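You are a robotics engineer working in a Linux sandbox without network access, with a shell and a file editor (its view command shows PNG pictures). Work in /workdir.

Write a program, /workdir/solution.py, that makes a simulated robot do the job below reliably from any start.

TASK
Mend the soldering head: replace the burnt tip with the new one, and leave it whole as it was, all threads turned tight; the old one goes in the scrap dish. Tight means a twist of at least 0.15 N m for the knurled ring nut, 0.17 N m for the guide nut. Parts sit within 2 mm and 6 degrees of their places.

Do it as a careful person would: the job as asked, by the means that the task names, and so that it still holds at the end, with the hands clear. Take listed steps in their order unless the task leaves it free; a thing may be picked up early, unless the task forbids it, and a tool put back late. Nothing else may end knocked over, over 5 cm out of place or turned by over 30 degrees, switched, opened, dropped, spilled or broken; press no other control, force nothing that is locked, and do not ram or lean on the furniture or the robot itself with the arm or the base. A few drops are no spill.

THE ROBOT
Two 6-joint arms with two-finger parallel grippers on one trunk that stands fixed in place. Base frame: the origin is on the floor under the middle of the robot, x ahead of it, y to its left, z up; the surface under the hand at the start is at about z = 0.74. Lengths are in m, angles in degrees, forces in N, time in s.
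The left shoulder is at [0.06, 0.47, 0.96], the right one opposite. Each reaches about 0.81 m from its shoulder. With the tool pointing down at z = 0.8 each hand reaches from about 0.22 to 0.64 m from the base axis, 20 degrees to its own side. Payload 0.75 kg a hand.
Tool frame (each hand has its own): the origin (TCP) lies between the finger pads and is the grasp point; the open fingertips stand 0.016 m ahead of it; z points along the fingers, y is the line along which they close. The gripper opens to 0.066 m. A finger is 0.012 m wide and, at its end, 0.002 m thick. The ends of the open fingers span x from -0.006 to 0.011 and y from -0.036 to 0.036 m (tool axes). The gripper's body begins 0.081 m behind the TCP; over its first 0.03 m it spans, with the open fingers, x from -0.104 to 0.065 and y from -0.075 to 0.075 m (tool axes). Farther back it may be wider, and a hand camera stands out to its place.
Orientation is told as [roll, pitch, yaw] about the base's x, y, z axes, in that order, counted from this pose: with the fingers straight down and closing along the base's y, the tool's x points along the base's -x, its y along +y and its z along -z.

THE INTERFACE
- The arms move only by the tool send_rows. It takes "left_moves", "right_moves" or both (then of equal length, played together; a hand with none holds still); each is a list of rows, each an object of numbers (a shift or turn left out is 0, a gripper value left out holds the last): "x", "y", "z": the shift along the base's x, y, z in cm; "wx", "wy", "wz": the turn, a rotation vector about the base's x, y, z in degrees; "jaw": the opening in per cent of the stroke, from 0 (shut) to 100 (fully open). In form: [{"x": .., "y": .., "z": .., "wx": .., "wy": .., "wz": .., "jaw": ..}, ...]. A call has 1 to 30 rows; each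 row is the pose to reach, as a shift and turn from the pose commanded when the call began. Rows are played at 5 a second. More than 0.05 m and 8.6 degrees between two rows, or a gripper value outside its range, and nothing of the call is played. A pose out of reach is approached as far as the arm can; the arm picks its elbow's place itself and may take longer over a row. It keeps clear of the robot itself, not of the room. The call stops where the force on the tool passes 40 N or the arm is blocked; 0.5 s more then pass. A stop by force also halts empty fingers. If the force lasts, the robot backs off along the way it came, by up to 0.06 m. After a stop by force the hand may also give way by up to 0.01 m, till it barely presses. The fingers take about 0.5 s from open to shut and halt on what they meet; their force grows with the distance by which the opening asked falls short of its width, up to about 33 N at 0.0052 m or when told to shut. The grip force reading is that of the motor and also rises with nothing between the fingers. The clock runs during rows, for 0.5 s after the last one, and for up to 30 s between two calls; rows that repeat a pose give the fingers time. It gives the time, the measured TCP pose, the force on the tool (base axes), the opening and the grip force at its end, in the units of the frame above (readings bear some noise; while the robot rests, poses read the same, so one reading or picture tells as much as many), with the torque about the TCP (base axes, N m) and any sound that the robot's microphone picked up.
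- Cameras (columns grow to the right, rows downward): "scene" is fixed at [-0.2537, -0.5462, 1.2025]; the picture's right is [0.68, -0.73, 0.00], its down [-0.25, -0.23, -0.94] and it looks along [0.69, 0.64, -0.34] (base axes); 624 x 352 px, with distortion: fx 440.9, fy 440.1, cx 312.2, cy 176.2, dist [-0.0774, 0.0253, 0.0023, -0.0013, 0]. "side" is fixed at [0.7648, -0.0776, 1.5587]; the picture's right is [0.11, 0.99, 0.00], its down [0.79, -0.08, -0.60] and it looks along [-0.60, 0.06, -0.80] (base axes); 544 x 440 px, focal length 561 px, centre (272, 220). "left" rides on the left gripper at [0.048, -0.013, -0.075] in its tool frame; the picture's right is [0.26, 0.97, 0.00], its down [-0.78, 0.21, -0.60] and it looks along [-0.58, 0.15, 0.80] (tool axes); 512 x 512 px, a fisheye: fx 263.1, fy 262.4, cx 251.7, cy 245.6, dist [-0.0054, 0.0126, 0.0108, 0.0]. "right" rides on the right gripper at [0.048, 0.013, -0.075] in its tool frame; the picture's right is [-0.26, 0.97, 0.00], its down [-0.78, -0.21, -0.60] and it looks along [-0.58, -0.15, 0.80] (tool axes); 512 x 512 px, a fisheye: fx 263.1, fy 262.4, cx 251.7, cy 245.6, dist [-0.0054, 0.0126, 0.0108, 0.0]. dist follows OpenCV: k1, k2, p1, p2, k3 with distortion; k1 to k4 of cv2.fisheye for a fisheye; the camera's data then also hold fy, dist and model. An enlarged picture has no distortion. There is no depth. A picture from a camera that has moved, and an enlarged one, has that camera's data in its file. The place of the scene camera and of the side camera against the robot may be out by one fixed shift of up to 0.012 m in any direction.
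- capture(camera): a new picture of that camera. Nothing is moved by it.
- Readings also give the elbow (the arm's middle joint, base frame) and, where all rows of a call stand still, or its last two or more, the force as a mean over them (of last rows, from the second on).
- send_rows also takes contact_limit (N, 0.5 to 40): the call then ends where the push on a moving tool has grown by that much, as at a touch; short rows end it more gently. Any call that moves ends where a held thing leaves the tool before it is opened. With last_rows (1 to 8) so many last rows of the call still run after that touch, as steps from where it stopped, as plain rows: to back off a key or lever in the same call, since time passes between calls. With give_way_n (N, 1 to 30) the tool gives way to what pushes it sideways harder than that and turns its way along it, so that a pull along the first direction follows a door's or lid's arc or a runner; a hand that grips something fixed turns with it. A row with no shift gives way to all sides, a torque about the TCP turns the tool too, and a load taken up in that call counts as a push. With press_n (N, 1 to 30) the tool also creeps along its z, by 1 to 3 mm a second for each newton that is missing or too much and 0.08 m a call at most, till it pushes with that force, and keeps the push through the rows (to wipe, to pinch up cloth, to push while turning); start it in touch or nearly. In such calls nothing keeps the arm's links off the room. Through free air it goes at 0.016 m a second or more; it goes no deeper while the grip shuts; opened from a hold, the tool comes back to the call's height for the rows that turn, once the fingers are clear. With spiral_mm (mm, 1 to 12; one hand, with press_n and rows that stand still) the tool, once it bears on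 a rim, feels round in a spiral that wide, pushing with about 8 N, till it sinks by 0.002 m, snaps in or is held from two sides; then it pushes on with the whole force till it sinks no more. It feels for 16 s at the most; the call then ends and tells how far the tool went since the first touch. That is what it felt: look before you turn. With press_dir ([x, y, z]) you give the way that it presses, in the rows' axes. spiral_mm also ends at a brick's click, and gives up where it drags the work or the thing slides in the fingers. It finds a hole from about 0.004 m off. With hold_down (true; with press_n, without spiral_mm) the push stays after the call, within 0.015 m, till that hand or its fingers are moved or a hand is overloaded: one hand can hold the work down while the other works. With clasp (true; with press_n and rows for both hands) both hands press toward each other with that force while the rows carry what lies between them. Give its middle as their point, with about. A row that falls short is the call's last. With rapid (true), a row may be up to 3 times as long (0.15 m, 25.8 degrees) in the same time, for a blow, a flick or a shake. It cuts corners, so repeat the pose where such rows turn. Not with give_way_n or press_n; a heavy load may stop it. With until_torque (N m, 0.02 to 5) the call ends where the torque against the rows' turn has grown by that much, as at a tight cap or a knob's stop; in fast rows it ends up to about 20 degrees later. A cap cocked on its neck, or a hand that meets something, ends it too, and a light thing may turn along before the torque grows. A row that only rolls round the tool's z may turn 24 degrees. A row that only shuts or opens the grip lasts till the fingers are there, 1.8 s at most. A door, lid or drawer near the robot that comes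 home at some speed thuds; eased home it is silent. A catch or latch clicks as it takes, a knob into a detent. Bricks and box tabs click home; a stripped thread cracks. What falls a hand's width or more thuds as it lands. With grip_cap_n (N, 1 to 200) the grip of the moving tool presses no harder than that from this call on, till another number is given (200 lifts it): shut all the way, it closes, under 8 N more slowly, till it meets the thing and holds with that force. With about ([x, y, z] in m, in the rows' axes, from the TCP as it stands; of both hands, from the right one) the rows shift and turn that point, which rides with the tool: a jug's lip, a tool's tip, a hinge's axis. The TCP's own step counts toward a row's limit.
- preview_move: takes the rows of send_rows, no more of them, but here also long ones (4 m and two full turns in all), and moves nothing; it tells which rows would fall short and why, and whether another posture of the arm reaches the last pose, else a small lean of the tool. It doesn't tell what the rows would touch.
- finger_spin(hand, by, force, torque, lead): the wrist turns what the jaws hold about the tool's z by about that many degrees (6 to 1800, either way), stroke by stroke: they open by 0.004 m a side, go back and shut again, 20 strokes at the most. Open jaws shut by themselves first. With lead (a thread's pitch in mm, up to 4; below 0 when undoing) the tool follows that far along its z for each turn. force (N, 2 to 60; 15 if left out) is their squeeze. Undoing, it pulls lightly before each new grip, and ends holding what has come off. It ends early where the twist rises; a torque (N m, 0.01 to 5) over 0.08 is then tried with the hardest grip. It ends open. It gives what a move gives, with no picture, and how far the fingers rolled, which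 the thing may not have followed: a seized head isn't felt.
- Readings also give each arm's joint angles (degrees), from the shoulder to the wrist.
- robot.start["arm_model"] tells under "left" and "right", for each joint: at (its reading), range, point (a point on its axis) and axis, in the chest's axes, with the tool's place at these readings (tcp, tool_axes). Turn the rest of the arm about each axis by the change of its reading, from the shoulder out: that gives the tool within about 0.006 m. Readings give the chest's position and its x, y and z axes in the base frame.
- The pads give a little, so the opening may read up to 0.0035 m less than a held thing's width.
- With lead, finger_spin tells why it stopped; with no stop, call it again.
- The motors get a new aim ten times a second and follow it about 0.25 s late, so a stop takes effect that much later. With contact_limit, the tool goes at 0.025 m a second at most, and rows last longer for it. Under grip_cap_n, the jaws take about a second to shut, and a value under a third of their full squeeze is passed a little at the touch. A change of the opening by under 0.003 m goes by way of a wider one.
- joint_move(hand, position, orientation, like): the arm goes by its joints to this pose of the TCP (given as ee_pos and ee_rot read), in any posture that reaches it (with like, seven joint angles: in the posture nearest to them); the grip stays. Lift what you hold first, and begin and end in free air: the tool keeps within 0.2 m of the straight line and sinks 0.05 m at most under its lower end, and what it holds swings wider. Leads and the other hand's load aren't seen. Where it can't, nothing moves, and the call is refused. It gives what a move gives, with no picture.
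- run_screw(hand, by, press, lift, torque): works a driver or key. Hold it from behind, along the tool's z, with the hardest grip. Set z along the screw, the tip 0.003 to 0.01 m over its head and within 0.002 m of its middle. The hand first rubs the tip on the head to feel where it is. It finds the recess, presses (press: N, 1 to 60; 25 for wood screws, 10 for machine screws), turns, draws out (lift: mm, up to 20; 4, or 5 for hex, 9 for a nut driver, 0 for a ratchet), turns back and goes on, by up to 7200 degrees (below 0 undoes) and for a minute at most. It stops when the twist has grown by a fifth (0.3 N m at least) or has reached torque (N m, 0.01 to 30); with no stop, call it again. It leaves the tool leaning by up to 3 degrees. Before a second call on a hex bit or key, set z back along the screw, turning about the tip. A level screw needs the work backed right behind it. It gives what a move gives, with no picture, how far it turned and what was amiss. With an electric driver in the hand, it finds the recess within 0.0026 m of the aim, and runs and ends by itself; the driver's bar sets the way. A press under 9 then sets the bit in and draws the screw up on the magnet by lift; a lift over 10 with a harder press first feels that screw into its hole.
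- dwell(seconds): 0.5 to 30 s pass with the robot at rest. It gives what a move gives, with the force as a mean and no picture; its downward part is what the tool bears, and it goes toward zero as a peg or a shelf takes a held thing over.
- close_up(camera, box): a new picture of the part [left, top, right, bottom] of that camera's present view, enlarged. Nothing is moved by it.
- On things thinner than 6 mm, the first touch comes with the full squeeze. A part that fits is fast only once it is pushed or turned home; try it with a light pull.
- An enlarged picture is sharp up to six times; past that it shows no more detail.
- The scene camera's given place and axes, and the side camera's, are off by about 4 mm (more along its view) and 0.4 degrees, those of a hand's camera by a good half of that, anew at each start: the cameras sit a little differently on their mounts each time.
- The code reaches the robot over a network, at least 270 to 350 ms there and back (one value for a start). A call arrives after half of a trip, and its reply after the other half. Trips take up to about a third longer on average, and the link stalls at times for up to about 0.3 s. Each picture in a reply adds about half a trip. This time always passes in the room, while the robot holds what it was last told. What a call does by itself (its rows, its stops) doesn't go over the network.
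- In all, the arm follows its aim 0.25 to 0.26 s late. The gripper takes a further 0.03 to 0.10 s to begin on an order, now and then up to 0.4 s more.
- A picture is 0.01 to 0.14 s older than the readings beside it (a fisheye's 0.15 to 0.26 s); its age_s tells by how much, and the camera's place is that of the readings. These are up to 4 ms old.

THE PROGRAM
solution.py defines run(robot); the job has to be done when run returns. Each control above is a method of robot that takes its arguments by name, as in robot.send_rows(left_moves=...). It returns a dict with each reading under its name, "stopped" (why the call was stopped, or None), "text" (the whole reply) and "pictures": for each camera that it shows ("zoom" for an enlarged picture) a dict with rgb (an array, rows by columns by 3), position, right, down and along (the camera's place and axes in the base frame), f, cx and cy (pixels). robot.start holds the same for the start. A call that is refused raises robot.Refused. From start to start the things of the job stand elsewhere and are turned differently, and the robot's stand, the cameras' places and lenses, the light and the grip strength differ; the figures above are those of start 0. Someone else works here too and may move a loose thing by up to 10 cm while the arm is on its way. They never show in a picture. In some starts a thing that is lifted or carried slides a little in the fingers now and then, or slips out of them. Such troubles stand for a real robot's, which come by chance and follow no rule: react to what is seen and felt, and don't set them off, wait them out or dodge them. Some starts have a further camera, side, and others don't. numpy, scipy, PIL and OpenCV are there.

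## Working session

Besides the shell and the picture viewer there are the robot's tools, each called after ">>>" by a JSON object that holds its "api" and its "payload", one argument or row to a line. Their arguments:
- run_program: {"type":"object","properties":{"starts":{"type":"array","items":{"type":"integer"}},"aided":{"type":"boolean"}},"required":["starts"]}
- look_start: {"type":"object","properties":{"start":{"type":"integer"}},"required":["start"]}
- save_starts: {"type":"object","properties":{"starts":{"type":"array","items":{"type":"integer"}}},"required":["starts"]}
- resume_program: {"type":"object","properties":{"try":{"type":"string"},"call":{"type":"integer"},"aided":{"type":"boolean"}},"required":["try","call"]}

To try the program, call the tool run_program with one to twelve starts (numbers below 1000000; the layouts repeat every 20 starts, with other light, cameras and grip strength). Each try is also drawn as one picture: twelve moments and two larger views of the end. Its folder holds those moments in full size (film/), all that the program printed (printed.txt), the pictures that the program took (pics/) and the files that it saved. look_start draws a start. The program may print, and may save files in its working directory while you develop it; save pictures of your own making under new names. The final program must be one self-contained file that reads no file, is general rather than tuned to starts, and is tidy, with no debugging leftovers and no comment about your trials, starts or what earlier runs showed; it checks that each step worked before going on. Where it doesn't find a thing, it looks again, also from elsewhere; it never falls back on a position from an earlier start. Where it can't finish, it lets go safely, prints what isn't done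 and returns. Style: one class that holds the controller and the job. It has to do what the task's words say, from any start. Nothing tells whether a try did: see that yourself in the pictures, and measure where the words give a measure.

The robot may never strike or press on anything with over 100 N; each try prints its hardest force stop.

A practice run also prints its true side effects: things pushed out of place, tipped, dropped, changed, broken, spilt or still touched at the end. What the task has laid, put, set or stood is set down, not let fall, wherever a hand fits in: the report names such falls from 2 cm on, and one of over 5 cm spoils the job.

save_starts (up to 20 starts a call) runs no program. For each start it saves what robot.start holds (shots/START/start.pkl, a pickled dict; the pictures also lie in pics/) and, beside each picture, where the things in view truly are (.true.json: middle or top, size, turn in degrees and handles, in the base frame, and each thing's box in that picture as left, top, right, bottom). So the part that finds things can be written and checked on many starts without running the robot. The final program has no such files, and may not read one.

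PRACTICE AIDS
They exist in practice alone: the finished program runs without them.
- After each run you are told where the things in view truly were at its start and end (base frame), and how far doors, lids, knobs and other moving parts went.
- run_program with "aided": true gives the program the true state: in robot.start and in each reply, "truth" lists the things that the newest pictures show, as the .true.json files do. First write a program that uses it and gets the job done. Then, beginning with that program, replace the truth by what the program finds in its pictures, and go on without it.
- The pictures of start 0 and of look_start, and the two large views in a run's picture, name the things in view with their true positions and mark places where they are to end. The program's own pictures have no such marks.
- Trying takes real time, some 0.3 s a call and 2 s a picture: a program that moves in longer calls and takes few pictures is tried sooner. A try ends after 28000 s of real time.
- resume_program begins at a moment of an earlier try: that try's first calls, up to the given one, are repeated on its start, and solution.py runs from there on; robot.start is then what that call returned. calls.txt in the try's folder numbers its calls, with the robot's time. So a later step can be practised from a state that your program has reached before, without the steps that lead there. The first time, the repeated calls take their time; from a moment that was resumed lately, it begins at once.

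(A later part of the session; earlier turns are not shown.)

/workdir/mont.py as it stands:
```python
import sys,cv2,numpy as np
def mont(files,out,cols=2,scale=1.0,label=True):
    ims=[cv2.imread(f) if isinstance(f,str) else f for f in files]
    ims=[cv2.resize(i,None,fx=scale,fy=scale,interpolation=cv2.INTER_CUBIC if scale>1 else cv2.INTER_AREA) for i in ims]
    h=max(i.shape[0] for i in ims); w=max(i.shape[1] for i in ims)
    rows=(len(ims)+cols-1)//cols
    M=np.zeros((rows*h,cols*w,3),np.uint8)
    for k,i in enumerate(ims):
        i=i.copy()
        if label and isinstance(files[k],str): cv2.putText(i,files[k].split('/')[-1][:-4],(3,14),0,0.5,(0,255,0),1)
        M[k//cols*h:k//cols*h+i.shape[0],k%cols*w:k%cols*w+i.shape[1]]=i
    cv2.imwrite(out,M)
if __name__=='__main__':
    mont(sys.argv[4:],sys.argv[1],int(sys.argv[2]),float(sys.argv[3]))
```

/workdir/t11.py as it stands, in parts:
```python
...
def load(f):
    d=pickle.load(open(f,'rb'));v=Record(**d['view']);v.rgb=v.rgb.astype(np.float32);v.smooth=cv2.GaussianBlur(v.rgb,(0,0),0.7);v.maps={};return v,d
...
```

```bash
cd /workdir; cat src/kin.py src/kit.py src/consts.py
```

```text
# ---------------------------------------------------------------- arm geometry

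def chain_of(model, chest):
    """The six moving joints of an arm, with its tool's pose at their given readings."""
    moving = [k for k, axis in enumerate(model["axis"]) if np.any(axis)]
    take = lambda name: np.array(model[name], float)[moving]
    axes = Rotation.from_matrix(np.array(model["tool_axes"]).T).as_matrix()
    return Record(moving=moving, at=take("at"), range=take("range"), axes=unit(take("axis")),
                  points=take("point") * 1000 + chest, tool=pose(np.array(model["tcp"]) * 1000 + chest, axes))


def forward(chain, joints, slopes=False):
    """Tool pose at these joint angles; with `slopes` also its shift and turn per degree."""
    m, columns = np.eye(4), []
    for point, axis, angle in zip(chain.points, chain.axes, joints - chain.at):
        columns.append((apply(m, point), m[:3, :3] @ axis))
        m = m @ about(point, axis * angle)
    m = m @ chain.tool
    if not slopes:
        return m
    points, axes = np.array(columns).transpose(1, 0, 2)
    return m, np.c_[np.radians(np.cross(axes, m[:3, 3] - points)), axes].T


def solve(chain, goal, joints):
    """Joint angles near `joints` that bring the tool to `goal`, and what is left of the way."""
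    weights = np.array([1, 1, 1, 3, 3, 3.0])
    for _ in range(40):
        tool, slopes = forward(chain, joints, True)
        miss, slopes = difference(tool, goal) * weights, slopes * weights[:, None]
        if np.linalg.norm(miss) < 0.005:
            break
        step = np.linalg.solve(slopes.T @ slopes + 0.01 * np.eye(6), slopes.T @ miss)
        joints = joints + step * min(1.0, 15 / max(np.abs(step).max(), 1e-9))
        joints[2] = max(joints[2], STRAIGHT_ELBOW)
    return joints, np.linalg.norm(miss)


STRAIGHT_ELBOW = 14.0


# ---------------------------------------------------------------- the kit and the hand
# The board and the stand have their origin on the floor, under the soldering head's axis.

STUD = np.array([0.0, -70.0, 0.0])
HOLDER = np.array([72.0, 165.0, 0.0])
NEW_TIP_BLOCK = np.array([50.0, -180.0, 0.0])
BOARD_TOP, PAD_TOP = 748.0, 751.0


def block_with_hole(at, radius):
    return [box((at[0] - 20, at[0] + 20), (at[1] - 20, at[1] + 20), (BOARD_TOP, 762)),
            lathe([], [(radius, 762)], at)]


BOARD = [
    box((-109.8, 109.8), (-279.7, 240), (740, BOARD_TOP), 1.1),
    box((-90.4, 34.4), (110.1, 220.2), (BOARD_TOP, 750.8)),      # pad
    *block_with_hole(HOLDER, 8.3),
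    *block_with_hole(NEW_TIP_BLOCK, 6.7),
]
STAND = [
    box((-54, 54), (-83.9, 83.9), (BOARD_TOP, 761.6), 1.0),      # base
    box((-18.95, 18.95), (-24.7, 24.7), (757, 804), 1.25),       # body of the head
    box((19.35, 26.8), (-29.7, 29.7), (761, 775.5)),             # rails
    box((-26.8, -19.35), (-29.7, 29.7), (761, 775.5)),
    box((-7.75, 7.75), (-79.75, -25), (777.7, 793.6)),           # arm and post of the guide
    box((-7.75, 7.75), (-79.75, -46.35), (793, 847.8)),
    lathe([(9, 804), (9, 818), (5.85, 818), (5.85, 830), (5, 830), (5, 832), (2, 832), (2, 856.6), (1.3, 857.4)],
          [(9, 804), (9, 818), (5, 832)]),                       # collar, thread and heater rod
    lathe([(3, 848), (3, 869), (2, 870)], [(3, 848), (2, 870)], STUD),
    lathe([(2, 848), (2, 854.5), (1, 856)], [(2, 848), (1, 856)], (0, -52, 0)),    # dowel pin
]

# Each loose part has its origin in the middle of its foot.
TIP = [lathe([(6.1, 0.2), (6.1, 1.6), (4.5, 2), (4.5, 44.2), (3.45, 50.6), (0.9, 60)], [(6.1, 0.2)])]
SLEEVE = [lathe([(7.6, 0.2), (7.6, 1.6), (6.2, 2), (6.2, 35.6), (4.8, 36)],
                [(7.6, 0.2), (6.2, 2), (6.2, 35.6), (4.8, 36)])]
RING_NUT = [lathe([(13.1, 0.8), (13.1, 11), (13, 11), (13, 16), (12.5, 16.5)], [(13.1, 0.8), (12.5, 16.5), (6.55, 16.5)])]
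GUIDE_NUT = [lathe([(6.9, 0), (6.9, 5.4), (12.5, 5.4), (12.5, 13.5), (11.8, 14)], [(12.5, 5.4), (12.5, 13.5), (3.33, 14.05)])]
WIRE = [(0, 28.8, 34), (0, 28.8, 52.8), (0, 32.8, 56.6), (0, 46.4, 58.4), (0, 66.7, 48.1)]
GUIDE = [box((-9, 9), (-12, 32), (0, 10)), box((-9, 9), (25.7, 32), (9, 34)),
         lathe([], [(2.3, 10)], (0, 18.1, 0)), lathe([], [(3.3, 10)]), *(rod(a, b, 1.6) for a, b in zip(WIRE, WIRE[1:]))]
DISH = [box((-50, 50), (-35, 35), (0, 20))]


def fingers(gap, back=-25.0):
    """The two finger wedges in the tool frame, from their tips to `back`."""
    share = (16 - back) / 41
    x = (-1.9 - 14.6 * share, 8.0 + 7.9 * share)
    y = np.array([-0.1 + 4.1 * share, 1.7 + 18.7 * share]) + gap / 2
    return [box(x, side * y, (back, 16), top=((-1.9, 8.0), side * (gap / 2 + np.array([-0.1, 1.7]))), creases=False)
            for side in (1, -1)]


def pointing(heading, lean=0.0):
    """Tool axes with the fingers down, closing across `heading` and leaning out along it."""
    return (pose(turn=heading * EZ) @ pose(turn=-lean * EY))[:3, :3] @ np.diag([-1.0, 1.0, -1.0])


# ---------------------------------------------------------------- how the arms behave

STROKE = 66.0
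# Commanded minus reached joint angle after a move downward (first row) and upward (second row).
LAGS = np.array([[-0.15, -1.9, -0.85, -0.18, -0.2, -0.18], [0.12, -0.25, -0.1, 0.18, 0.2, 0.18]])
LAG_PLAY = np.array([0.15, 0.7, 0.4, 0.12, 0.15, 0.12])
LEARNING = np.array([0.3, 0.5, 0.25, 0.15, 0.15, 0.15])
STILL = np.array([0.025, 0.08, 0.06, 0.06, 0.06, 0.15])
# How far the true joint angles lie from their readings, and how that changes over a long move.
SLIP = (1, 1, 1, 2.5, 2.5, 3)
SLIP_DRIFT = np.array([0.03, 0.05, 0.05, 0.15, 0.15, 0.15])
ROOT_DRIFT = np.array([0.4, 0.4, 0.5, 0, 0, 0])
```

```bash
cd /workdir; cat src/ctrl.py src/job.py
```

```text
# ---------------------------------------------------------------- the controller and the job

class Trouble(Exception):
    """A step that could not be done."""


class SolderingHeadRepair:
    """Keeps a tree of frames (arms, cameras, things) whose places a Kalman filter takes from pictures."""

    def __init__(self, robot):
        self.robot = robot
        self.frames, self.doubt = [], np.zeros((0, 0))
        self.arms = [self.new_arm(name) for name in ("left", "right")]
        self.board = self.new_frame("board", None, np.eye(4), (12, 12, 2, 0, 0, 3), BOARD, (0, 0, 750))
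        self.stand = self.new_frame("stand", self.board, np.eye(4), (1, 1, 0, 0, 0, 1), STAND, (0, -10, 790))

        def part(name, solids, home, height):
            frame = self.new_frame(name, self.stand, pose(home), (0.2, 0.2, 0.1, 0, 0, 0), solids, height / 2 * EZ)
            frame.home, frame.height = pose(home), height
            return frame

        self.guide_nut = part("guide nut", GUIDE_NUT, STUD + 858 * EZ, 14)
        self.guide = part("wire guide", GUIDE, STUD + 848 * EZ, 34)
        self.ring_nut = part("ring nut", RING_NUT, 825 * EZ, 16)
        self.sleeve = part("sleeve", SLEEVE, 834 * EZ, 36)
        self.old_tip = part("burnt tip", TIP, 832 * EZ, 60)
        self.new_tip = part("new tip", TIP, 832 * EZ, 60)
        self.assume(self.new_tip, self.board, pose(NEW_TIP_BLOCK + BOARD_TOP * EZ), (0.6, 0.6, 0.1, 0.5, 0.5, 0))
        self.parts = [self.guide_nut, self.guide, self.ring_nut, self.sleeve, self.old_tip, self.new_tip]
        self.sense(robot.start)

    # ------------------------------------------------------------ frames and their doubt

    def new_frame(self, name, parent, place, spread, solids=(), middle=(0, 0, 0)):
        frame = Record(name=name, parent=parent, place=place, solids=solids, middle=np.array(middle, float),
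                       chain=None, slot=slice(len(self.doubt), len(self.doubt) + 6))
        self.doubt = block_diag(self.doubt, np.diag(np.square(spread, dtype=float)))
        self.frames.append(frame)
        return frame

    def new_arm(self, name):
        start = self.robot.start
        chain = chain_of(start["arm_model"][name], np.array(start["chest position"]) * 1000)
        root = self.new_frame(f"{name} shoulder", None, np.eye(4), (3, 3, 3, 0, 0, 0))
        arm = self.new_frame(name, root, None, SLIP, middle=(3, 0, 0))
        mount = inverse(chain.tool) @ view_of(start["pictures"][name]).told
        camera = self.new_frame(f"{name} camera", arm, mount, (2, 2, 2, 0.2, 0.2, 0.2))
        vars(arm).update(chain=chain, camera=camera, told_mount=mount, slip=np.zeros(6), seen_at=chain.at,
                         aim=None, lags=LAGS.copy())
        return arm

    def where(self, frame):
        """Believed pose of a frame in the base frame; an arm's frame is that of its tool."""
        own = forward(frame.chain, frame.joints + frame.slip) if frame.chain else frame.place
        return own if frame.parent is None else self.where(frame.parent) @ own

    def slopes(self, frame):
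        """How a frame shifts and turns (base axes) with each value that the filter estimates."""
        if frame is None:
            return np.zeros((6, len(self.doubt)))
        slopes = self.slopes(frame.parent)
        if frame.chain:
            tool, own = forward(frame.chain, frame.joints + frame.slip, True)
            slopes[:, frame.slot] = adjoint(pose(tool[:3, 3])) @ own
        else:
            slopes[:, frame.slot] = adjoint(self.where(frame) @ pose(frame.middle))
        return slopes

    def slopes_between(self, frame, other):
        """The same against another frame, in the first one's axes and about its middle."""
        return adjoint(inverse(self.where(frame) @ pose(frame.middle))) @ (self.slopes(frame) - self.slopes(other))

    def revise(self, change):
        for frame in self.frames:
            step = change[frame.slot]
            if frame.chain:
                frame.slip = frame.slip + step
            else:
                frame.place = frame.place @ about(frame.middle, step[3:], step[:3])

    def loosen(self, frame, spread, axes=None):
        """Admits that a frame may have moved by that much, in its own axes or in those of a base pose."""
        into = np.eye(6) if axes is None else adjoint(inverse(self.where(frame) @ pose(frame.middle)) @ axes)
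        self.doubt[frame.slot, frame.slot] += into @ np.diag(np.square(spread)) @ into.T

    def assume(self, frame, parent, place, spread, axes=None):
        """Puts a frame at a known place of another one, forgetting what was believed of it."""
        frame.parent, frame.place = parent, place
        self.doubt[frame.slot], self.doubt[:, frame.slot] = 0, 0
        self.loosen(frame, spread, axes)

    def attach(self, frame, parent):
        """Lets a frame, where it is, ride on another one."""
        change = np.eye(len(self.doubt))
        change[frame.slot] = self.slopes_between(frame, parent)
        self.doubt = change @ self.doubt @ change.T
        frame.parent, frame.place = parent, inverse(self.where(parent)) @ self.where(frame)

    # ------------------------------------------------------------ readings and moves

    def sense(self, reply):
        for arm in self.arms:
            read = lambda key: np.array(reply[f"{arm.name}_{key}"], float)
            axes = Rotation.from_euler("xyz", read("ee_rot"), degrees=True).as_matrix() @ pointing(0)
            arm.joints = solve(arm.chain, pose(read("ee_pos") * 1000, axes), read("joint angles")[arm.chain.moving])[0]
            arm.gap, arm.force, arm.torque = read("finger_gap") * 1000, read("contact_force"), read("wrist_torque")
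            arm.solids = fingers(arm.gap)
        return reply

    def hand(self, arm, joints):
        """True pose of the tool at these joint readings."""
        return arm.parent.place @ forward(arm.chain, joints + arm.slip)

    def joints_for(self, arm, goal, near=None):
        """Joint readings at which the tool truly is at `goal`; None where it cannot be."""
        near = arm.joints if near is None else near
        joints, miss = solve(arm.chain, inverse(arm.parent.place) @ goal, near + arm.slip)
        joints = joints - arm.slip
        inside = ((joints > arm.chain.range[:, 0] + 2) & (joints < arm.chain.range[:, 1] - 2)).all()
        return joints if miss < 0.05 and inside else None

    def swing_to(self, arm, joints):
        """Free-air move by the joints; it also makes the commanded pose known."""
        goal = forward(arm.chain, joints)
        angles = Rotation.from_matrix(goal[:3, :3] @ pointing(0)).as_euler("xyz", degrees=True)
        like = np.zeros(7)
        like[arm.chain.moving] = joints
        self.sense(self.robot.joint_move(hand=arm.name, position=(goal[:3, 3] / 1000).tolist(),
                                         orientation=angles.tolist(), like=like.tolist()))
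        arm.aim = joints.copy()

    def send(self, arm, aims, gaps=None, **options):
        """Plays commanded joint angles, and finger gaps, as rows."""
        gaps = [None] * len(aims) if gaps is None else gaps
        for first in range(0, len(aims), 30):
            origin, rows = forward(arm.chain, arm.aim), []
            for aim, gap in zip(aims[first:first + 30], gaps[first:first + 30]):
                way = difference(origin, forward(arm.chain, aim)) * [0.1, 0.1, 0.1, 1, 1, 1]
                rows.append(dict(zip(("x", "y", "z", "wx", "wy", "wz"), way.tolist())))
                if gap is not None:
                    rows[-1]["jaw"] = float(np.clip(100 * gap / STROKE, 0, 100))
            reply = self.sense(self.robot.send_rows(**{f"{arm.name}_moves": rows}, **options))
            arm.aim = aim.copy()
            if reply["stopped"]:
                arm.aim = arm.joints + arm.lags.mean(0)
                return reply["stopped"]
        return None

    def follow(self, arm, path, gap=None, free=True, relax=True):
        """Leads the joints along a path, taking up each one's friction lag where it sets off."""
        at, lag, aims = arm.joints, arm.aim - arm.joints, []
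        way = np.zeros(6, int)
        for joints in path:
            way = np.where(np.abs(joints - at) > STILL, np.sign(joints - at), way).astype(int)
            at = np.where(np.abs(joints - at) > STILL, joints, at)
            aims.append((at, way))
        sets_off = np.array([next((way[k] for _, way in aims if way[k]), 0) for k in range(6)])
        lag_for = lambda way: np.where(way == 0, lag, np.where(way > 0, arm.lags[1], arm.lags[0]))
        aims = [arm.joints + lag_for(sets_off)] + [at + lag_for(np.where(way, way, sets_off)) for at, way in aims]
        before, farthest = arm.joints, aims[-1]
        if relax:
            aims += [farthest, at + arm.lags.mean(0)]
        stop = self.send(arm, aims, [gap] * len(aims))
        if free and not stop:
            for k in np.flatnonzero(np.abs(at - before) > 2 * STILL):
                side = int(way[k] > 0)
                learnt = arm.lags[side, k] + LEARNING[k] * (farthest[k] - arm.joints[k] - arm.lags[side, k])
                arm.lags[side, k] = np.clip(learnt, LAGS[side, k] - LAG_PLAY[k], LAGS[side, k] + LAG_PLAY[k])
        return stop

    def glide(self, arm, goal, speed=100.0, gap=None, free=True):
        """Moves the tool on a straight line, setting off and ending softly."""
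        start = self.where(arm)
        way = difference(start, goal)
        count = math.ceil(max(8 * np.linalg.norm(way[:3]) / speed, np.linalg.norm(way[3:]) / 4.5, 1))
        path = [arm.joints]
        for share in 0.5 - 0.5 * np.cos(np.pi * np.arange(1, count + 1) / count):
            path.append(self.joints_for(arm, between(start, goal, share), path[-1]))
            if path[-1] is None:
                raise Trouble(f"the {arm.name} hand cannot reach {np.round(goal[:3, 3])}")
        return self.follow(arm, path[1:], gap, free)

    def miss(self, arm, goal, point):
        """Shift that `point` of the tool still has to make, and the turn, to be at `goal`."""
        now = self.where(arm)
        return np.r_[apply(goal, point) - apply(now, point), difference(now, goal)[3:]]

    def nudge(self, arm, goal, point):
        """Brings a point of the tool over its goal with the wrist alone, whose steps are finest."""
        miss = self.miss(arm, goal, point)
        slopes = np.array([self.miss(arm, self.hand(arm, arm.joints + step), point) for step in np.eye(6)[3:]]).T
        weights = np.array([1, 1, 0.05, 0.3, 0.3, 0.3])
        step = np.linalg.lstsq(slopes * weights[:, None], miss * weights, rcond=None)[0]
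        step = np.r_[0, 0, 0, step * (np.abs(step) > STILL[3:] / 2)]
        lag = np.where(step > 0, arm.lags[1], arm.lags[0])
        self.send(arm, [np.where(step != 0, arm.joints + step + lag, arm.aim)])

    def settle(self, arm, goal, point=(0, 0, 10), across=0.3, height=1.5, turn=0.9, tries=10):
        for _ in range(tries):
            miss = self.miss(arm, goal, point)
            if np.linalg.norm(miss[:2]) > 2.2 or abs(miss[2]) > height or np.linalg.norm(miss[3:]) > turn:
                self.glide(arm, goal, 30)
            elif np.linalg.norm(miss[:2]) > across:
                self.nudge(arm, goal, point)
            else:
                return True
        return False

    def set_gap(self, arm, gap):
        self.send(arm, [arm.aim] * 2, [gap] * 2)

    # ------------------------------------------------------------ seeing

    def picture(self, arm):
        return self.noted(arm, self.robot.capture(camera=arm.name)["pictures"][arm.name])

    def enlarged(self, whole, point, size):
        """Close-up of `size` mm around a point, from the camera that took the whole picture."""
        spot = apply(inverse(self.where(whole.arm.camera)), point)
        half = np.clip(whole.focal[0] * math.atan2(size / 2, np.linalg.norm(spot)), 43, 130)
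        u, v = np.clip(project(whole, spot), half, whole.size - half)
        window = [int(u - half), int(v - half), int(u + half), int(v + half)]
        return self.noted(whole.arm, self.robot.close_up(camera=whole.arm.name, box=window)["pictures"]["zoom"])

    def noted(self, arm, picture):
        """View of a hand camera; the farther the arm has moved, the less its calibration is trusted."""
        view = view_of(picture)
        view.arm = arm
        arm.joints = solve(arm.chain, view.told @ inverse(arm.told_mount), arm.joints)[0]
        moved = 0.03 + min(np.linalg.norm((arm.joints - arm.seen_at) * [1, 1, 1, 0.5, 0.5, 0.2]) / 30, 1.0)
        arm.seen_at = arm.joints
        self.loosen(arm, SLIP_DRIFT * math.sqrt(moved))
        self.loosen(arm.parent, ROOT_DRIFT * math.sqrt(moved))
        return view

    def in_the_way(self, view, body):
        """Poses in camera axes and solids of all that may hide a body."""
        back = inverse(self.where(view.arm.camera))
        things = [(thing, thing.solids) for thing in (self.board, self.stand, *self.parts)]
        things += [(arm, fingers(arm.gap, -70)) for arm in self.arms]
        return [(back @ self.where(thing), solids) for thing, solids in things if thing is not body]

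    def observe(self, view, body, least=0.45):
        """Fits a body's outline to a view and, if it agrees, revises all frames by it."""
        camera = view.arm.camera
        expect = lambda: inverse(self.where(camera)) @ self.where(body)
        slopes = self.slopes_between(body, camera)
        sight = apply(inverse(expect()), np.zeros(3)) - body.middle
        floor = block_diag(0.06 ** 2 * np.eye(3) + np.outer(sight, sight) * body_depth_share(body) ** 2,
                           np.eye(3) * body_turn_floor(body) ** 2)
        doubt = slopes @ self.doubt @ slopes.T + floor
        fit = track(view, expect(), doubt, body, self.in_the_way(view, body))
        miss = offset(expect(), fit.place, body.middle)
        fit.surprise = math.sqrt(miss @ np.linalg.solve(doubt, miss))
        view.fit = fit
        if fit.agreement < least or fit.points < 25 or fit.surprise > 7:
            return False
        gain = self.doubt @ slopes.T @ np.linalg.inv(doubt)
        self.revise(gain @ miss)
        left = offset(expect(), fit.place, body.middle) - (miss - slopes @ gain @ miss)
        self.revise(gain @ left)
        self.doubt = self.doubt - gain @ (doubt - fit.doubt) @ gain.T
        return True


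def body_depth_share(body):
    return 0.001 if body.name in ("board", "stand") else 0.005


def body_turn_floor(body):
    return 0.04 if body.name in ("board", "stand") else 0.3
```

```bash
cd /workdir; cat dev.py build.py
```

```text
import pickle,os,time,glob
np.set_printoptions(linewidth=200,suppress=True,precision=2)
COLS=[(0,255,0),(0,0,255),(255,0,255),(0,255,255),(255,255,0),(0,128,255),(255,255,255)]
def draw(view,items,scale=1):
    im=cv2.resize(np.clip(view.rgb,0,255).astype(np.uint8)[:,:,::-1],None,fx=scale,fy=scale,interpolation=cv2.INTER_CUBIC)
    for (place,solids,others),col in zip(items,COLS*5):
        e=outline(view,place,solids,others,6)
        for u in e.pixels: cv2.circle(im,tuple(int(x) for x in np.rint(((u+0.5)*scale-0.5)*16)),9,col,-1,cv2.LINE_AA,4)
    return im
class Spy:
    def __init__(s,robot,n=0): s.r=robot;s.n=n;s.start=robot.start;s.Refused=robot.Refused;s.truth={};s.last=robot.start;s.note(robot.start)
    def note(s,r):
        for t in r.get('truth') or []:
            if 'centre' in t:s.truth[t['name']]=t
    def __getattr__(s,k):
        f=getattr(s.r,k)
        def g(**a):
            s.n+=1;r=f(**a);s.note(r)
            if 't' in r:s.last=r
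            if r.get('stopped'):print('  STOP',s.n,k,r['stopped'])
            for l in r['text'].split('\n'):
                if 'sound' in l.lower() or 'heard' in l.lower():print('  SOUND',s.n,l)
            return r
        return g
MODELS={'board':'BOARD','stand':'STAND','guide nut':'GUIDE_NUT','wire guide':'GUIDE','ring nut':'RING_NUT','sleeve':'SLEEVE','burnt tip':'TIP','new tip':'TIP'}
TRUE={'stand':'service stand','ring nut':'knurled ring nut','sleeve':'tip sleeve','board':'brown kit board'}
class Dev(SolderingHeadRepair):
    verbose=False;keep=True
    def __init__(s,robot):
        super().__init__(Spy(robot));s.O=None
    @classmethod
    def resume(cls,robot,path):
        s=cls.__new__(cls);d,n=pickle.load(open(path,'rb'));vars(s).update(d);s.robot=Spy(robot,n)
        for f in s.frames:
            if f.name in MODELS:f.solids=globals()[MODELS[f.name]]
        return s
    def mark(s,name):
        s.sense(s.robot.dwell(seconds=0.5))
        pickle.dump(({k:v for k,v in vars(s).items() if k!='robot'},s.robot.n),open(f'state_{name}.pkl','wb'));print('MARK',name,s.robot.n)
    def seed(s):
        s.O=np.array(s.robot.truth['burnt tip']['centre'])*[1000,1000,0];s.board.place=pose(s.O)
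    def tr(s,name):
        t=s.robot.truth.get(TRUE.get(name,name))
        return None if t is None else f"{name}: {np.array(t['centre'])*1000-s.O} yaw {t['yaw']} tilt {t['tilt']}"
    def est(s,f):
        p=inverse(s.where(s.board))@s.where(f);return f"{f.name}~ {apply(p,getattr(f,'height',0)/2*EZ)} z {p[:2,2]*57.3} yaw {heading_of(p):.1f}"
    def show(s,view,tag):
        th=s.in_the_way(view,None)
        cv2.imwrite(f'd{s.robot.n:04d}_{tag}.png',draw(view,[(p,so,[t for t in th if t[0] is not p]) for p,so in th]))
        if s.keep:
            b=inverse(s.where(view.arm.camera))
            pickle.dump(dict(view={k:(v.astype(np.uint8) if k=='rgb' else v) for k,v in vars(view).items() if k not in('arm','maps','smooth','fit')},poses={f.name:b@s.where(f) for f in s.frames},gaps={a.name:a.gap for a in s.arms},arm=view.arm.name,truth=dict(s.robot.truth)),open(f'v{s.robot.n:04d}_{tag}.pkl','wb'))
    def observe(s,view,body,*a,**k):
        t=time.process_time();p=inverse(s.where(view.arm.camera))@s.where(body)
        ok=super().observe(view,body,*a,**k);f=view.fit
        if s.verbose or not ok:print(f'{s.robot.n:4d} obs {view.arm.name[0]}{"w" if view.model else "z"} {body.name:10s}',ok,'ag %.2f n %d sur %.1f'%(f.agreement,f.points,f.surprise),offset(p,f.place,body.middle),'%.2fs'%(time.process_time()-t))
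        return ok
    def state(s,arm,tag=''):
        h=inverse(s.where(s.board))@s.where(arm);print(f'{s.robot.n:4d} {tag:10s} tcp',h[:3,3],'z',h[:2,2]*57.3,'hd %.1f gap %.1f'%(wrap(heading_of(h)+180),arm.gap),'F',arm.force,'M',arm.torque,'g',s.robot.last.get(arm.name+'_gripper_force'))
    def S(s):return s.where(s.stand)
    def B(s):return s.where(s.board)
    def lk(s,arm,tag,*zoom,size=None):
        v=s.picture(arm);s.observe(v,s.stand);s.observe(v,s.board);s.show(v,tag)
        for p in zoom:
            if isinstance(p,tuple):z=s.enlarged(v,apply(s.S(),p[:3]),p[3])
            else:z=s.enlarged(v,apply(s.where(p),p.middle),size or max(50,p.height*1.6));s.observe(z,p)
            s.show(z,tag+'z')
    def st(s,arm,g,**k):
        n=s.robot.n;ok=s.settle(arm,g,**k);print('settle',ok,s.robot.n-n,s.miss(arm,g,k.get('point',(0,0,10))))
    def took(s,arm,part):
        s.set_gap(arm,0);s.state(arm,'shut');s.attach(part,arm);s.loosen(part,(0.5,0.5,0.5,1,2,1),s.where(arm))
    def up(s,arm,dz,speed=30):
        s.glide(arm,pose(dz*EZ)@s.where(arm),speed,free=False);s.state(arm,'up')
    def goal(s,arm,part,place):
        return place@inverse(part.place)
    def put(s,L,part,x,y,z,hd,gap,hover=8,across=1.5,lift=30):
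        g=s.B()@pose((x,y,z),pointing(hd));h=s.where(L);p=s.where(part)
        R_=g[:3,:3]@h[:3,:3].T
        place=pose(g[:3,3],R_@p[:3,:3]);place=about(place[:3,3],swing(place[:3,2],EZ))@place
        gl=lambda dz:pose(dz*EZ)@s.goal(L,part,place)
        s.glide(L,gl(h[2,3]-gl(0)[2,3]),150);s.glide(L,gl(hover+17),100);s.lk(L,'over',part);s.st(L,gl(hover),across=across,point=part.place[:3,3])
        s.glide(L,gl(-2),20,free=False);s.state(L,'down');print('miss',s.miss(L,gl(0),(0,0,10)))
        s.attach(part,s.board);s.set_gap(L,gap);s.up(L,lift);s.loosen(part,(1,1,1,1,1,1));s.lk(L,'laid',part);print(s.tr(part.name),s.est(part))
import sys
parts=['geom','vision','kin','kit','consts','ctrl','job']
s=''.join(open(f'/workdir/src/{p}.py').read() for p in parts)
open('/workdir/core.py','w').write(s)
if len(sys.argv)>1: s+='\n'+open('/workdir/dev.py').read()+'\n'+open(sys.argv[1]).read()
else: s+=open('/workdir/src/main.py').read()
open('/workdir/solution.py','w').write(s)
```

```bash
cd /workdir; for f in exp8.py exp9.py exp10.py exp11.py; do echo "#### $f"; cat $f; done; ls runs; ls runs/018_start2 | head -50
```

```text
#### exp8.py
def run(robot):
    s=Dev.resume(robot,'/workdir/runs/014_start2/state_end.pkl');L,R=s.arms
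    S=lambda:s.where(s.stand)
    at=lambda z,hd:S()@pose(STUD+z*EZ,pointing(hd))
    s.glide(L,at(930,-125))
    E=np.eye(6)
    for how in ('rows','joint'):
        s.swing_to(L,L.aim);a0=L.aim.copy();q0=L.joints
        print(how)
        for k in [0,1,2,3,4,5,6,5,4,3,2,1,0]:
            a=a0+E[4]*0.15*k;t=s.robot.last['t']
            if how=='rows':s.send(L,[a])
            else:s.swing_to(L,a)
            print('%.2f'%(0.15*k),L.joints-q0,np.array(s.robot.last['left_joint angles']),'%.1f'%(s.robot.last['t']-t))
    print(s.robot.last['text'])
#### exp9.py
def run(robot):
    s=Dev.resume(robot,'/workdir/runs/017_start2/state_end.pkl');L,R=s.arms;s.verbose=False
    rp=lambda z,hd:s.S()@pose(z*EZ,pointing(hd))
    q=s.joints_for(R,s.S()@pose((-110,-120,900),pointing(50,60)));print(q)
    s.glide(R,s.S()@pose((-90,-220,1000),pointing(40,30)),200);s.glide(R,s.S()@pose((-110,-120,900),pointing(50,60)),150)
    def side(tag,z=845,size=70):s.lk(R,'s'+tag,(0,0,z,size))
    side('0')
    r=s.ring_nut;s.took(L,r);s.up(L,20,20);side('1');s.up(L,55,40);s.lk(L,'up',r);side('2');side('3',905);print(s.tr('ring nut'),s.est(r),s.tr('sleeve'))
    s.up(L,30,100);s.put(L,r,-60,195,PAD_TOP,0,36);s.up(L,150,150)
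    p=s.sleeve;sp=lambda z:s.S()@pose((0,0,z),pointing(0))@pose((-3,0,0))
    s.glide(L,sp(930),150,gap=26);s.lk(L,'s0',p);s.glide(L,sp(890),60);s.st(L,sp(890),across=0.6);s.glide(L,sp(870),30);s.st(L,sp(870),across=0.5);s.lk(L,'s1',p)
    s.took(L,p);s.up(L,70,40);s.lk(L,'up',p);side('4');side('5',920);print(s.tr('sleeve'),s.est(p),s.tr('burnt tip'))
    s.mark('sleeve')
    s.put(L,p,72,165,BOARD_TOP,0,26,hover=17,across=0.3,lift=50);s.up(L,130,150)
    p=s.old_tip
    s.glide(L,sp(930),150,gap=24);s.lk(L,'t0',p);s.glide(L,sp(900),60);s.st(L,sp(900),across=0.6);s.glide(L,sp(876),30);s.st(L,sp(876),across=0.5);s.lk(L,'t1',p)
    s.mark('tip')
    s.took(L,p);s.up(L,45,30);s.lk(L,'up',p,(0,0,850,50));side('6',840,60);side('7',900);print(s.tr('burnt tip'),s.est(p))
    s.mark('end')
#### exp10.py
def run(robot):
    s=Dev.resume(robot,'/workdir/runs/018_start2/state_end.pkl');L,R=s.arms
    log=[];rng=np.random.default_rng(1)
    s.up(L,40,100)
    s.glide(L,s.S()@pose((0,0,980),pointing(-130,0)),100);s.glide(L,s.S()@pose((-20,-20,975),pointing(-130,55)),100)
    s.lk(R,'under',tuple(apply(inverse(s.S())@s.where(s.old_tip),(0,0,0)))+(30,))
    s.glide(L,s.S()@pose((0,0,980),pointing(-130,0)),100)
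    s.glide(R,s.S()@pose((-90,-220,1000),pointing(40,30)),200);s.swing_to(R,np.array([10,0,90,0,90,10.]))
    amp=np.array([0.5,1.3,0.9,0.6,0.6,0.6])
    for pl in [(0,0,980),(30,-30,960),(-40,200,900)]:
        s.glide(L,s.S()@pose((pl[0],pl[1],980),pointing(0)),200);s.glide(L,s.S()@pose(pl,pointing(0)),200)
        a0=L.aim.copy();s.swing_to(L,a0);per=np.array([17,29,23,13,19,11.])
        for k in range(60):
            a=a0+amp*np.sin(2*np.pi*k/per);s.send(L,[a]*3)
            log.append(dict(pl=pl,aim=a,q=L.joints,raw=np.array(s.robot.last['left_joint angles']),F=L.force,M=L.torque,pos=s.robot.last['left_ee_pos'],rot=s.robot.last['left_ee_rot']))
        pickle.dump((L.chain,log),open("log.pkl","wb"))
    print(s.robot.last["text"])
#### exp11.py
def run(robot):
    s=Dev.resume(robot,'/workdir/runs/018_start2/state_end.pkl');L,R=s.arms;s.verbose=True
    p=s.old_tip
    s.loosen(p,(1,0.3,1,0.5,2,0),s.where(L));s.loosen(s.stand,(1,1,0,0,0,1))
    def both(tag):
        for a in (L,R):
            v=s.picture(a);s.observe(v,s.stand);s.observe(v,s.board)
            z=s.enlarged(v,apply(s.S(),(0,0,858)),70);s.observe(z,s.stand);s.observe(z,p);s.show(z,tag)
            print('   grip',p.place[:3,3],p.place[:2,2]*57.3)
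    both('a');s.verbose=False
    rng=np.random.default_rng(0)
    def gl(z,dx=0,dy=0):
        h=s.where(L);place=s.S()@pose((dx,dy,z));w=s.where(p)
        return about(w[:3,3],swing(w[:3,2],EZ),place[:3,3]-w[:3,3])@h
    foot=lambda:apply(inverse(s.S())@s.where(p),(0,0,0))
    for off in (0,0,0.5,0.5,1,1,1,1.5,1.5,2):
        a=rng.uniform(0,6.28);dx,dy=off*math.cos(a),off*math.sin(a)
        n=s.robot.n;ok=s.settle(L,gl(860.5,dx,dy),point=p.place[:3,3],across=0.35,height=1.2);f0=foot();n=s.robot.n-n
        s.glide(L,gl(852,dx,dy),20,free=False);f1=foot()
        print('off',off,'settle',ok,n,'hover',f0,'after',f1,'F',L.force,'IN' if f1[2]<855.5 else 'blocked')
        s.glide(L,gl(864,dx,dy),30,free=False)
    s.verbose=True;both('b')
    print(s.tr('stand'),s.est(s.stand))
    s.settle(L,gl(860.5,1.5,0),point=p.place[:3,3],across=0.35,height=1.2);print(foot())
    r=s.sense(s.robot.send_rows(left_moves=[{}]*3,press_n=5,spiral_mm=3,press_dir=[0,0,-1]));print(r['text'][:600]);print(foot(),L.force)
    print([l for l in r['text'].split('\n') if ':' not in l or len(l)>90])
    both('c');print(s.tr('stand'),s.tr('burnt tip'),s.est(p))
002_start0
003_start0
004_start8
005_start17
005_start4
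005_start7
006_start0
006_start2
006_start24
007_start0
008_start2
009_start2
010_start2
011_start2
012_start2
013_start2
014_start2
015_start2
016_start2
017_start2
018_start2
019_start2
020_start2
021_start2
calls.txt
d0277_s0.png
d0278_s0z.png
d0281_s1.png
d0282_s1z.png
d0284_up.png
d0285_upz.png
d0286_s2.png
d0287_s2z.png
d0288_s3.png
d0289_s3z.png
d0294_over.png
d0295_overz.png
d0300_laid.png
d0301_laidz.png
d0304_s0.png
d0305_s0z.png
d0319_s1.png
d0320_s1z.png
d0323_up.png
d0324_upz.png
d0325_s4.png
d0326_s4z.png
d0327_s5.png
d0328_s5z.png
d0332_over.png
d0333_overz.png
d0340_laid.png
d0341_laidz.png
d0344_t0.png
d0345_t0z.png
d0350_t1.png
d0351_t1z.png
d0355_up.png
d0356_upz.png
d0357_upz.png
d0358_s6.png
d0359_s6z.png
d0360_s7.png
d0361_s7z.png
film
film.png
pics
printed.txt
solution.py
state_end.pkl
state_sleeve.pkl
state_tip.pkl
v0277_s0.pkl
v0278_s0z.pkl
```

View /workdir/start0/pics/000_scene.png

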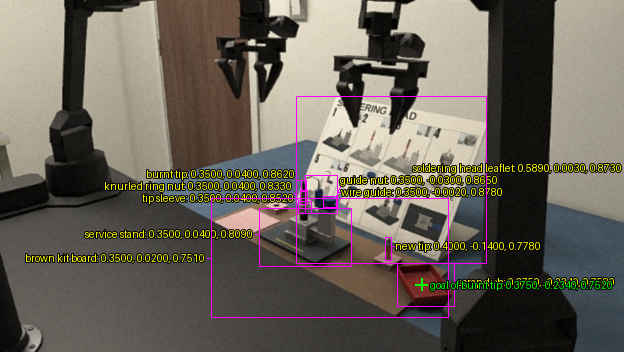

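View /workdir/start0/pics/000_right.png

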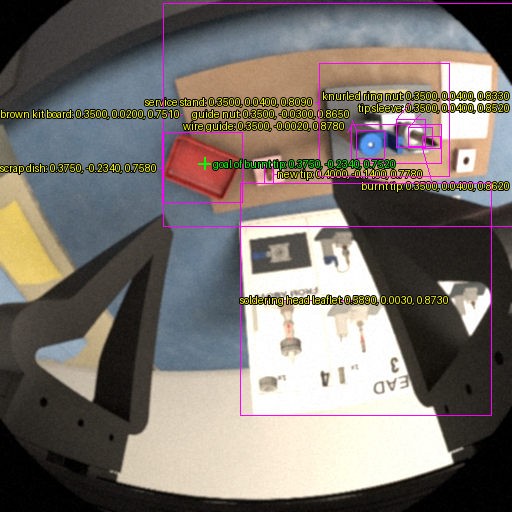

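View /workdir/start0/pics/000_left.png

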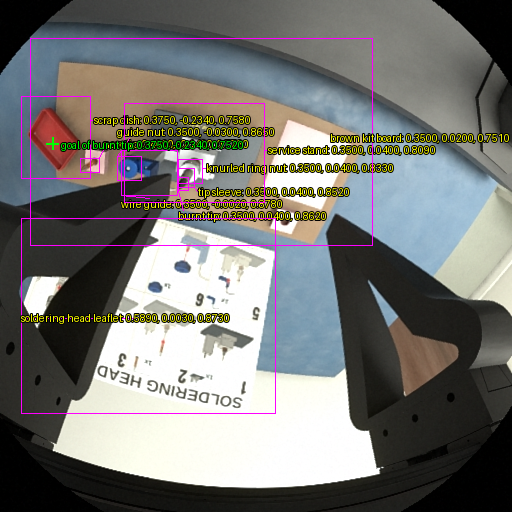

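```bash
cd /workdir; for f in exp6.py exp7.py; do echo "#### $f"; cat $f; done; tail -60 runs/018_start2/printed.txt; python -c "
import json;d=json.load(open('shots/0/pics/000_right.true.json')) if 0 else None"; ls shots/0 shots/0/pics
```

```text
#### exp6.py
def run(robot):
    s=Dev(robot);s.seed();L,R=s.arms
    for a in s.arms:
        s.calibrate_mount(a);s.look(a,search=7)
    s.swing_to(R,np.array([10,0,90,0,90,10.]))
    s.swing_to(L,s.joints_for(L,pose((0,-40,980),pointing(0))))
    s.look(L)
    def lk(tag,zoom=None):
        h0=s.hand(L);v=s.look(L);print('look',tag,round(v.fit.agreement,2),difference(h0,s.hand(L)));s.show(L,v,tag)
        if zoom is not None:s.show(L,s.enlarged(L,v,zoom,50),tag+'z')
    def st(g,**k):
        n=s.robot.n;ok=s.settle(L,g,**k);print('settle',ok,s.robot.n-n,s.miss(L,g,(0,0,10)))
    at=lambda z,hd:pose(STUD+z*EZ,pointing(hd))
    s.glide(L,at(945,-90),200,gap=40);lk('a');st(at(945,-90))
    s.glide(L,at(900,-125),50,gap=34);lk('c');st(at(900,-125));s.glide(L,at(878,-125),30);st(at(878,-125));lk('d',STUD+868*EZ);st(at(878,-125))
    s.mark('nut')
    E6=np.eye(6)[5];z=878
    s.set_gap(L,0)
    for k in range(6):
        s.send(L,[L.aim+E6*1.0]);s.state(L,'loosen')
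    s.send(L,[L.aim-E6*6],[33])
    for k in range(16):
        a=L.aim
        one=[a,a+E6*18,a+E6*36,a+E6*54,a+E6*70,a+E6*70,a+E6*70,a+E6*52,a+E6*34,a+E6*16,a,a];g=[22,22,22,22,22,22,32,32,32,32,32,32]
        s.send(L,one*2,g*2)
        if k%4==3:lk('e',STUD+868*EZ);z+=1.5;st(at(z,-125))
        else:s.picture(L)
        print(k,s.tr('guide nut'),s.tr('service stand'))
        if k==7:s.mark('half')
    s.mark('end')
#### exp7.py
def run(robot):
    s=Dev(robot);s.seed();L,R=s.arms;s.verbose=True
    for a in s.arms:
        v=s.picture(a);z=s.enlarged(v,apply(s.where(a),(5,0,5)),98);s.observe(z,a);s.show(z,'f')
        s.observe(v,s.stand);s.observe(v,s.board);s.show(v,'w')
    s.swing_to(R,np.array([10,0,90,0,90,10.]))
    B=lambda:s.where(s.board);S=lambda:s.where(s.stand)
    s.swing_to(L,s.joints_for(L,B()@pose((0,-40,980),pointing(0))))
    def lk(tag,*zoom):
        v=s.picture(L);s.observe(v,s.stand);s.observe(v,s.board);s.show(v,tag)
        for p in zoom:
            z=s.enlarged(v,apply(s.where(p),p.middle),50);s.observe(z,p);s.show(z,tag+'z')
    def st(g,**k):
        n=s.robot.n;ok=s.settle(L,g,**k);print('settle',ok,s.robot.n-n,s.miss(L,g,(0,0,10)))
    lk('0')
    at=lambda z,hd:S()@pose(STUD+z*EZ,pointing(hd))
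    s.glide(L,at(945,-90),200,gap=40);lk('a')
    s.glide(L,at(900,-125),50,gap=34);lk('c',s.guide_nut);st(at(900,-125));s.glide(L,at(878,-125),30);st(at(878,-125));lk('d',s.guide_nut);st(at(878,-125))
    s.mark('nut')
    E6=np.eye(6)[5];z=878
    for k in range(32):
        a=L.aim
        one=[a,a,a+E6*18,a+E6*36,a+E6*54,a+E6*70,a+E6*70,a+E6*70,a+E6*52,a+E6*34,a+E6*16,a,a];g=[21,21,21,21,21,21,21,32,32,32,32,32,32]
        s.send(L,one*2,g*2)
        if k%4==3:
            s.loosen(s.stand,(1,1,0,0,0,0.5));s.guide_nut.place=s.guide_nut.place@pose(1.5*EZ);s.loosen(s.guide_nut,(0.1,0.1,0.6,0,0,0))
            lk('e',s.guide_nut);z=s.guide_nut.place[2,3]+20;st(at(z,-125))
            print(k,s.tr('guide nut'),s.est(s.guide_nut),'\n  ',s.tr('stand'),s.est(s.stand))
        if k in(15,23):s.mark(f'k{k}')
    s.mark('end')
[  81.12   14.05  127.92 -120.63   31.3   141.42]
 279 shut       tcp [ -5.7   -3.38 848.28] z [0.12 0.17] hd -132.7 gap 24.1 F [-0.9  2.4 -0.7] M [-0.18 -0.1   0.03] g 33.3
 280 up         tcp [ -5.14  -3.71 866.75] z [0.15 0.06] hd -132.7 gap 24.1 F [ 2.5 -3.1 -0.3] M [ 0.15  0.14 -0.03] g 33.0
 283 up         tcp [ -4.96  -3.44 920.6 ] z [0.14 0.04] hd -132.6 gap 24.1 F [ 4.  -3.6 -0.9] M [0.13 0.19 0.01] g 32.8
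ring nut: [ -5.  -3. 910.] yaw -100.0 tilt 0 ring nut~ [ -5.07  -3.02 910.14] z [-0.16 -0.08] yaw -2.4 sleeve: [ -6.  -3. 852.] yaw -91.0 tilt 0
 290 up         tcp [ -5.28  -2.52 950.92] z [-0.06  0.25] hd -132.7 gap 24.1 F [-3.1  2.5 -2.6] M [-0.09 -0.18  0.01] g 32.4
settle True 1 [-0.18  0.68 -0.96  0.05 -0.03 -0.  ]
 297 down       tcp [-59.47 194.07 770.12] z [ 0.31 -0.26] hd -0.2 gap 24.1 F [-2.1  2.2 11.2] M [ 0.12  0.1  -0.05] g 33.0
miss [-1.27  0.82 -0.45  0.09  0.14  0.23]
 299 up         tcp [-58.35 193.19 801.27] z [ 0.69 -0.82] hd -0.4 gap 36.0 F [-0.7  1.7 -1.2] M [-0.06 -0.15 -0.06] g 0.1
 300 obs lw stand      False ag 0.35 n 42 sur 1.3 [ 0.02  0.28 -0.25  0.03  0.   -0.03] 0.03s
ring nut: [-58. 194. 759.] yaw 33.0 tilt 0 ring nut~ [-59.06 194.09 758.77] z [-0.06  0.12] yaw 129.9
 302 up         tcp [-58.85 192.77 953.17] z [ 0.87 -0.96] hd -0.3 gap 36.0 F [ 1.8 -2.   0.3] M [ 0.12  0.06 -0.02] g 0.1
settle True 9 [-0.4   0.41  0.53  0.29  0.18 -0.04]
settle True 2 [-0.41  0.21  0.04  0.08 -0.13 -0.16]
 321 shut       tcp [ -0.98  -3.2  869.71] z [-0.01 -0.09] hd -2.5 gap 11.2 F [-0.9  0.6  1.1] M [-0.09  0.    0.01] g 33.2
 322 up         tcp [ -0.97  -3.47 933.6 ] z [-0.41  0.3 ] hd -2.4 gap 11.2 F [ 4.7 -6.2  0. ] M [0.09 0.13 0.02] g 32.8
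sleeve: [ -6.  -3. 916.] yaw -91.0 tilt 0 sleeve~ [ -5.48  -2.55 915.52] z [ 1.96 -0.49] yaw -2.3 burnt tip: [ -5.  -4. 862.] yaw -92.0 tilt 0
MARK sleeve 329
settle True 3 [-0.02  0.01  1.08 -0.15 -0.14 -0.03]
 337 down       tcp [ 74.51 165.25 782.96] z [ 1.68 -0.08] hd -0.1 gap 11.2 F [-1.   0.7  1. ] M [-0.13 -0.06  0.01] g 32.5
miss [-0.22 -0.29  1.74  0.08 -0.08  0.13]
 339 up         tcp [ 74.58 164.56 831.48] z [ 1.84 -0.25] hd -0.2 gap 26.2 F [ 5.  -1.5 -1.4] M [ 0.09  0.16 -0.06] g 0.0
sleeve: [ 72. 165. 766.] yaw -89.0 tilt 0 sleeve~ [ 71.76 165.77 765.04] z [0.43 0.07] yaw -0.1
 342 up         tcp [ 75.25 165.36 960.54] z [ 1.82 -0.42] hd -0.3 gap 26.2 F [ 1.9 -1.5 -1.2] M [ 0.01 -0.03  0.  ] g 0.0
settle True 2 [-0.23  0.27  0.78  0.27  0.33 -0.01]
settle True 0 [-0.3   0.13  0.86 -0.06 -0.06  0.18]
MARK tip 352
 353 shut       tcp [ -1.73  -3.48 875.62] z [-0.02 -0.01] hd -2.7 gap 7.5 F [ 0.4 -0.7 -0.1] M [ 0.   -0.12  0.03] g 32.6
 354 up         tcp [ -2.21  -1.86 916.69] z [-0.07  0.23] hd -2.6 gap 7.5 F [ 3.1 -4.5 -0.4] M [0.04 0.02 0.02] g 33.2
burnt tip: [ -6.  -2. 903.] yaw -92.0 tilt 0 burnt tip~ [ -5.91  -1.41 903.32] z [ 0.15 -0.37] yaw -2.3
MARK end 362
shots/0:
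pics
start.pkl

shots/0/pics:
000_left.json
000_left.png
000_left.true.json
000_right.json
000_right.png
000_right.true.json
000_scene.json
000_scene.png
000_scene.true.json
000_side.json
000_side.png
000_side.true.json
```

```bash
cd /workdir; python mont.py v/a.png 4 0.75 runs/018_start2/d0284_up.png runs/018_start2/d0285_upz.png runs/018_start2/d0323_up.png runs/018_start2/d0324_upz.png runs/018_start2/d0355_up.png runs/018_start2/d0356_upz.png runs/018_start2/d0358_s6.png runs/018_start2/d0359_s6z.png runs/018_start2/d0340_laid.png runs/018_start2/d0341_laidz.png runs/018_start2/d0286_s2.png runs/018_start2/d0287_s2z.png
```

```text
(no output)
```

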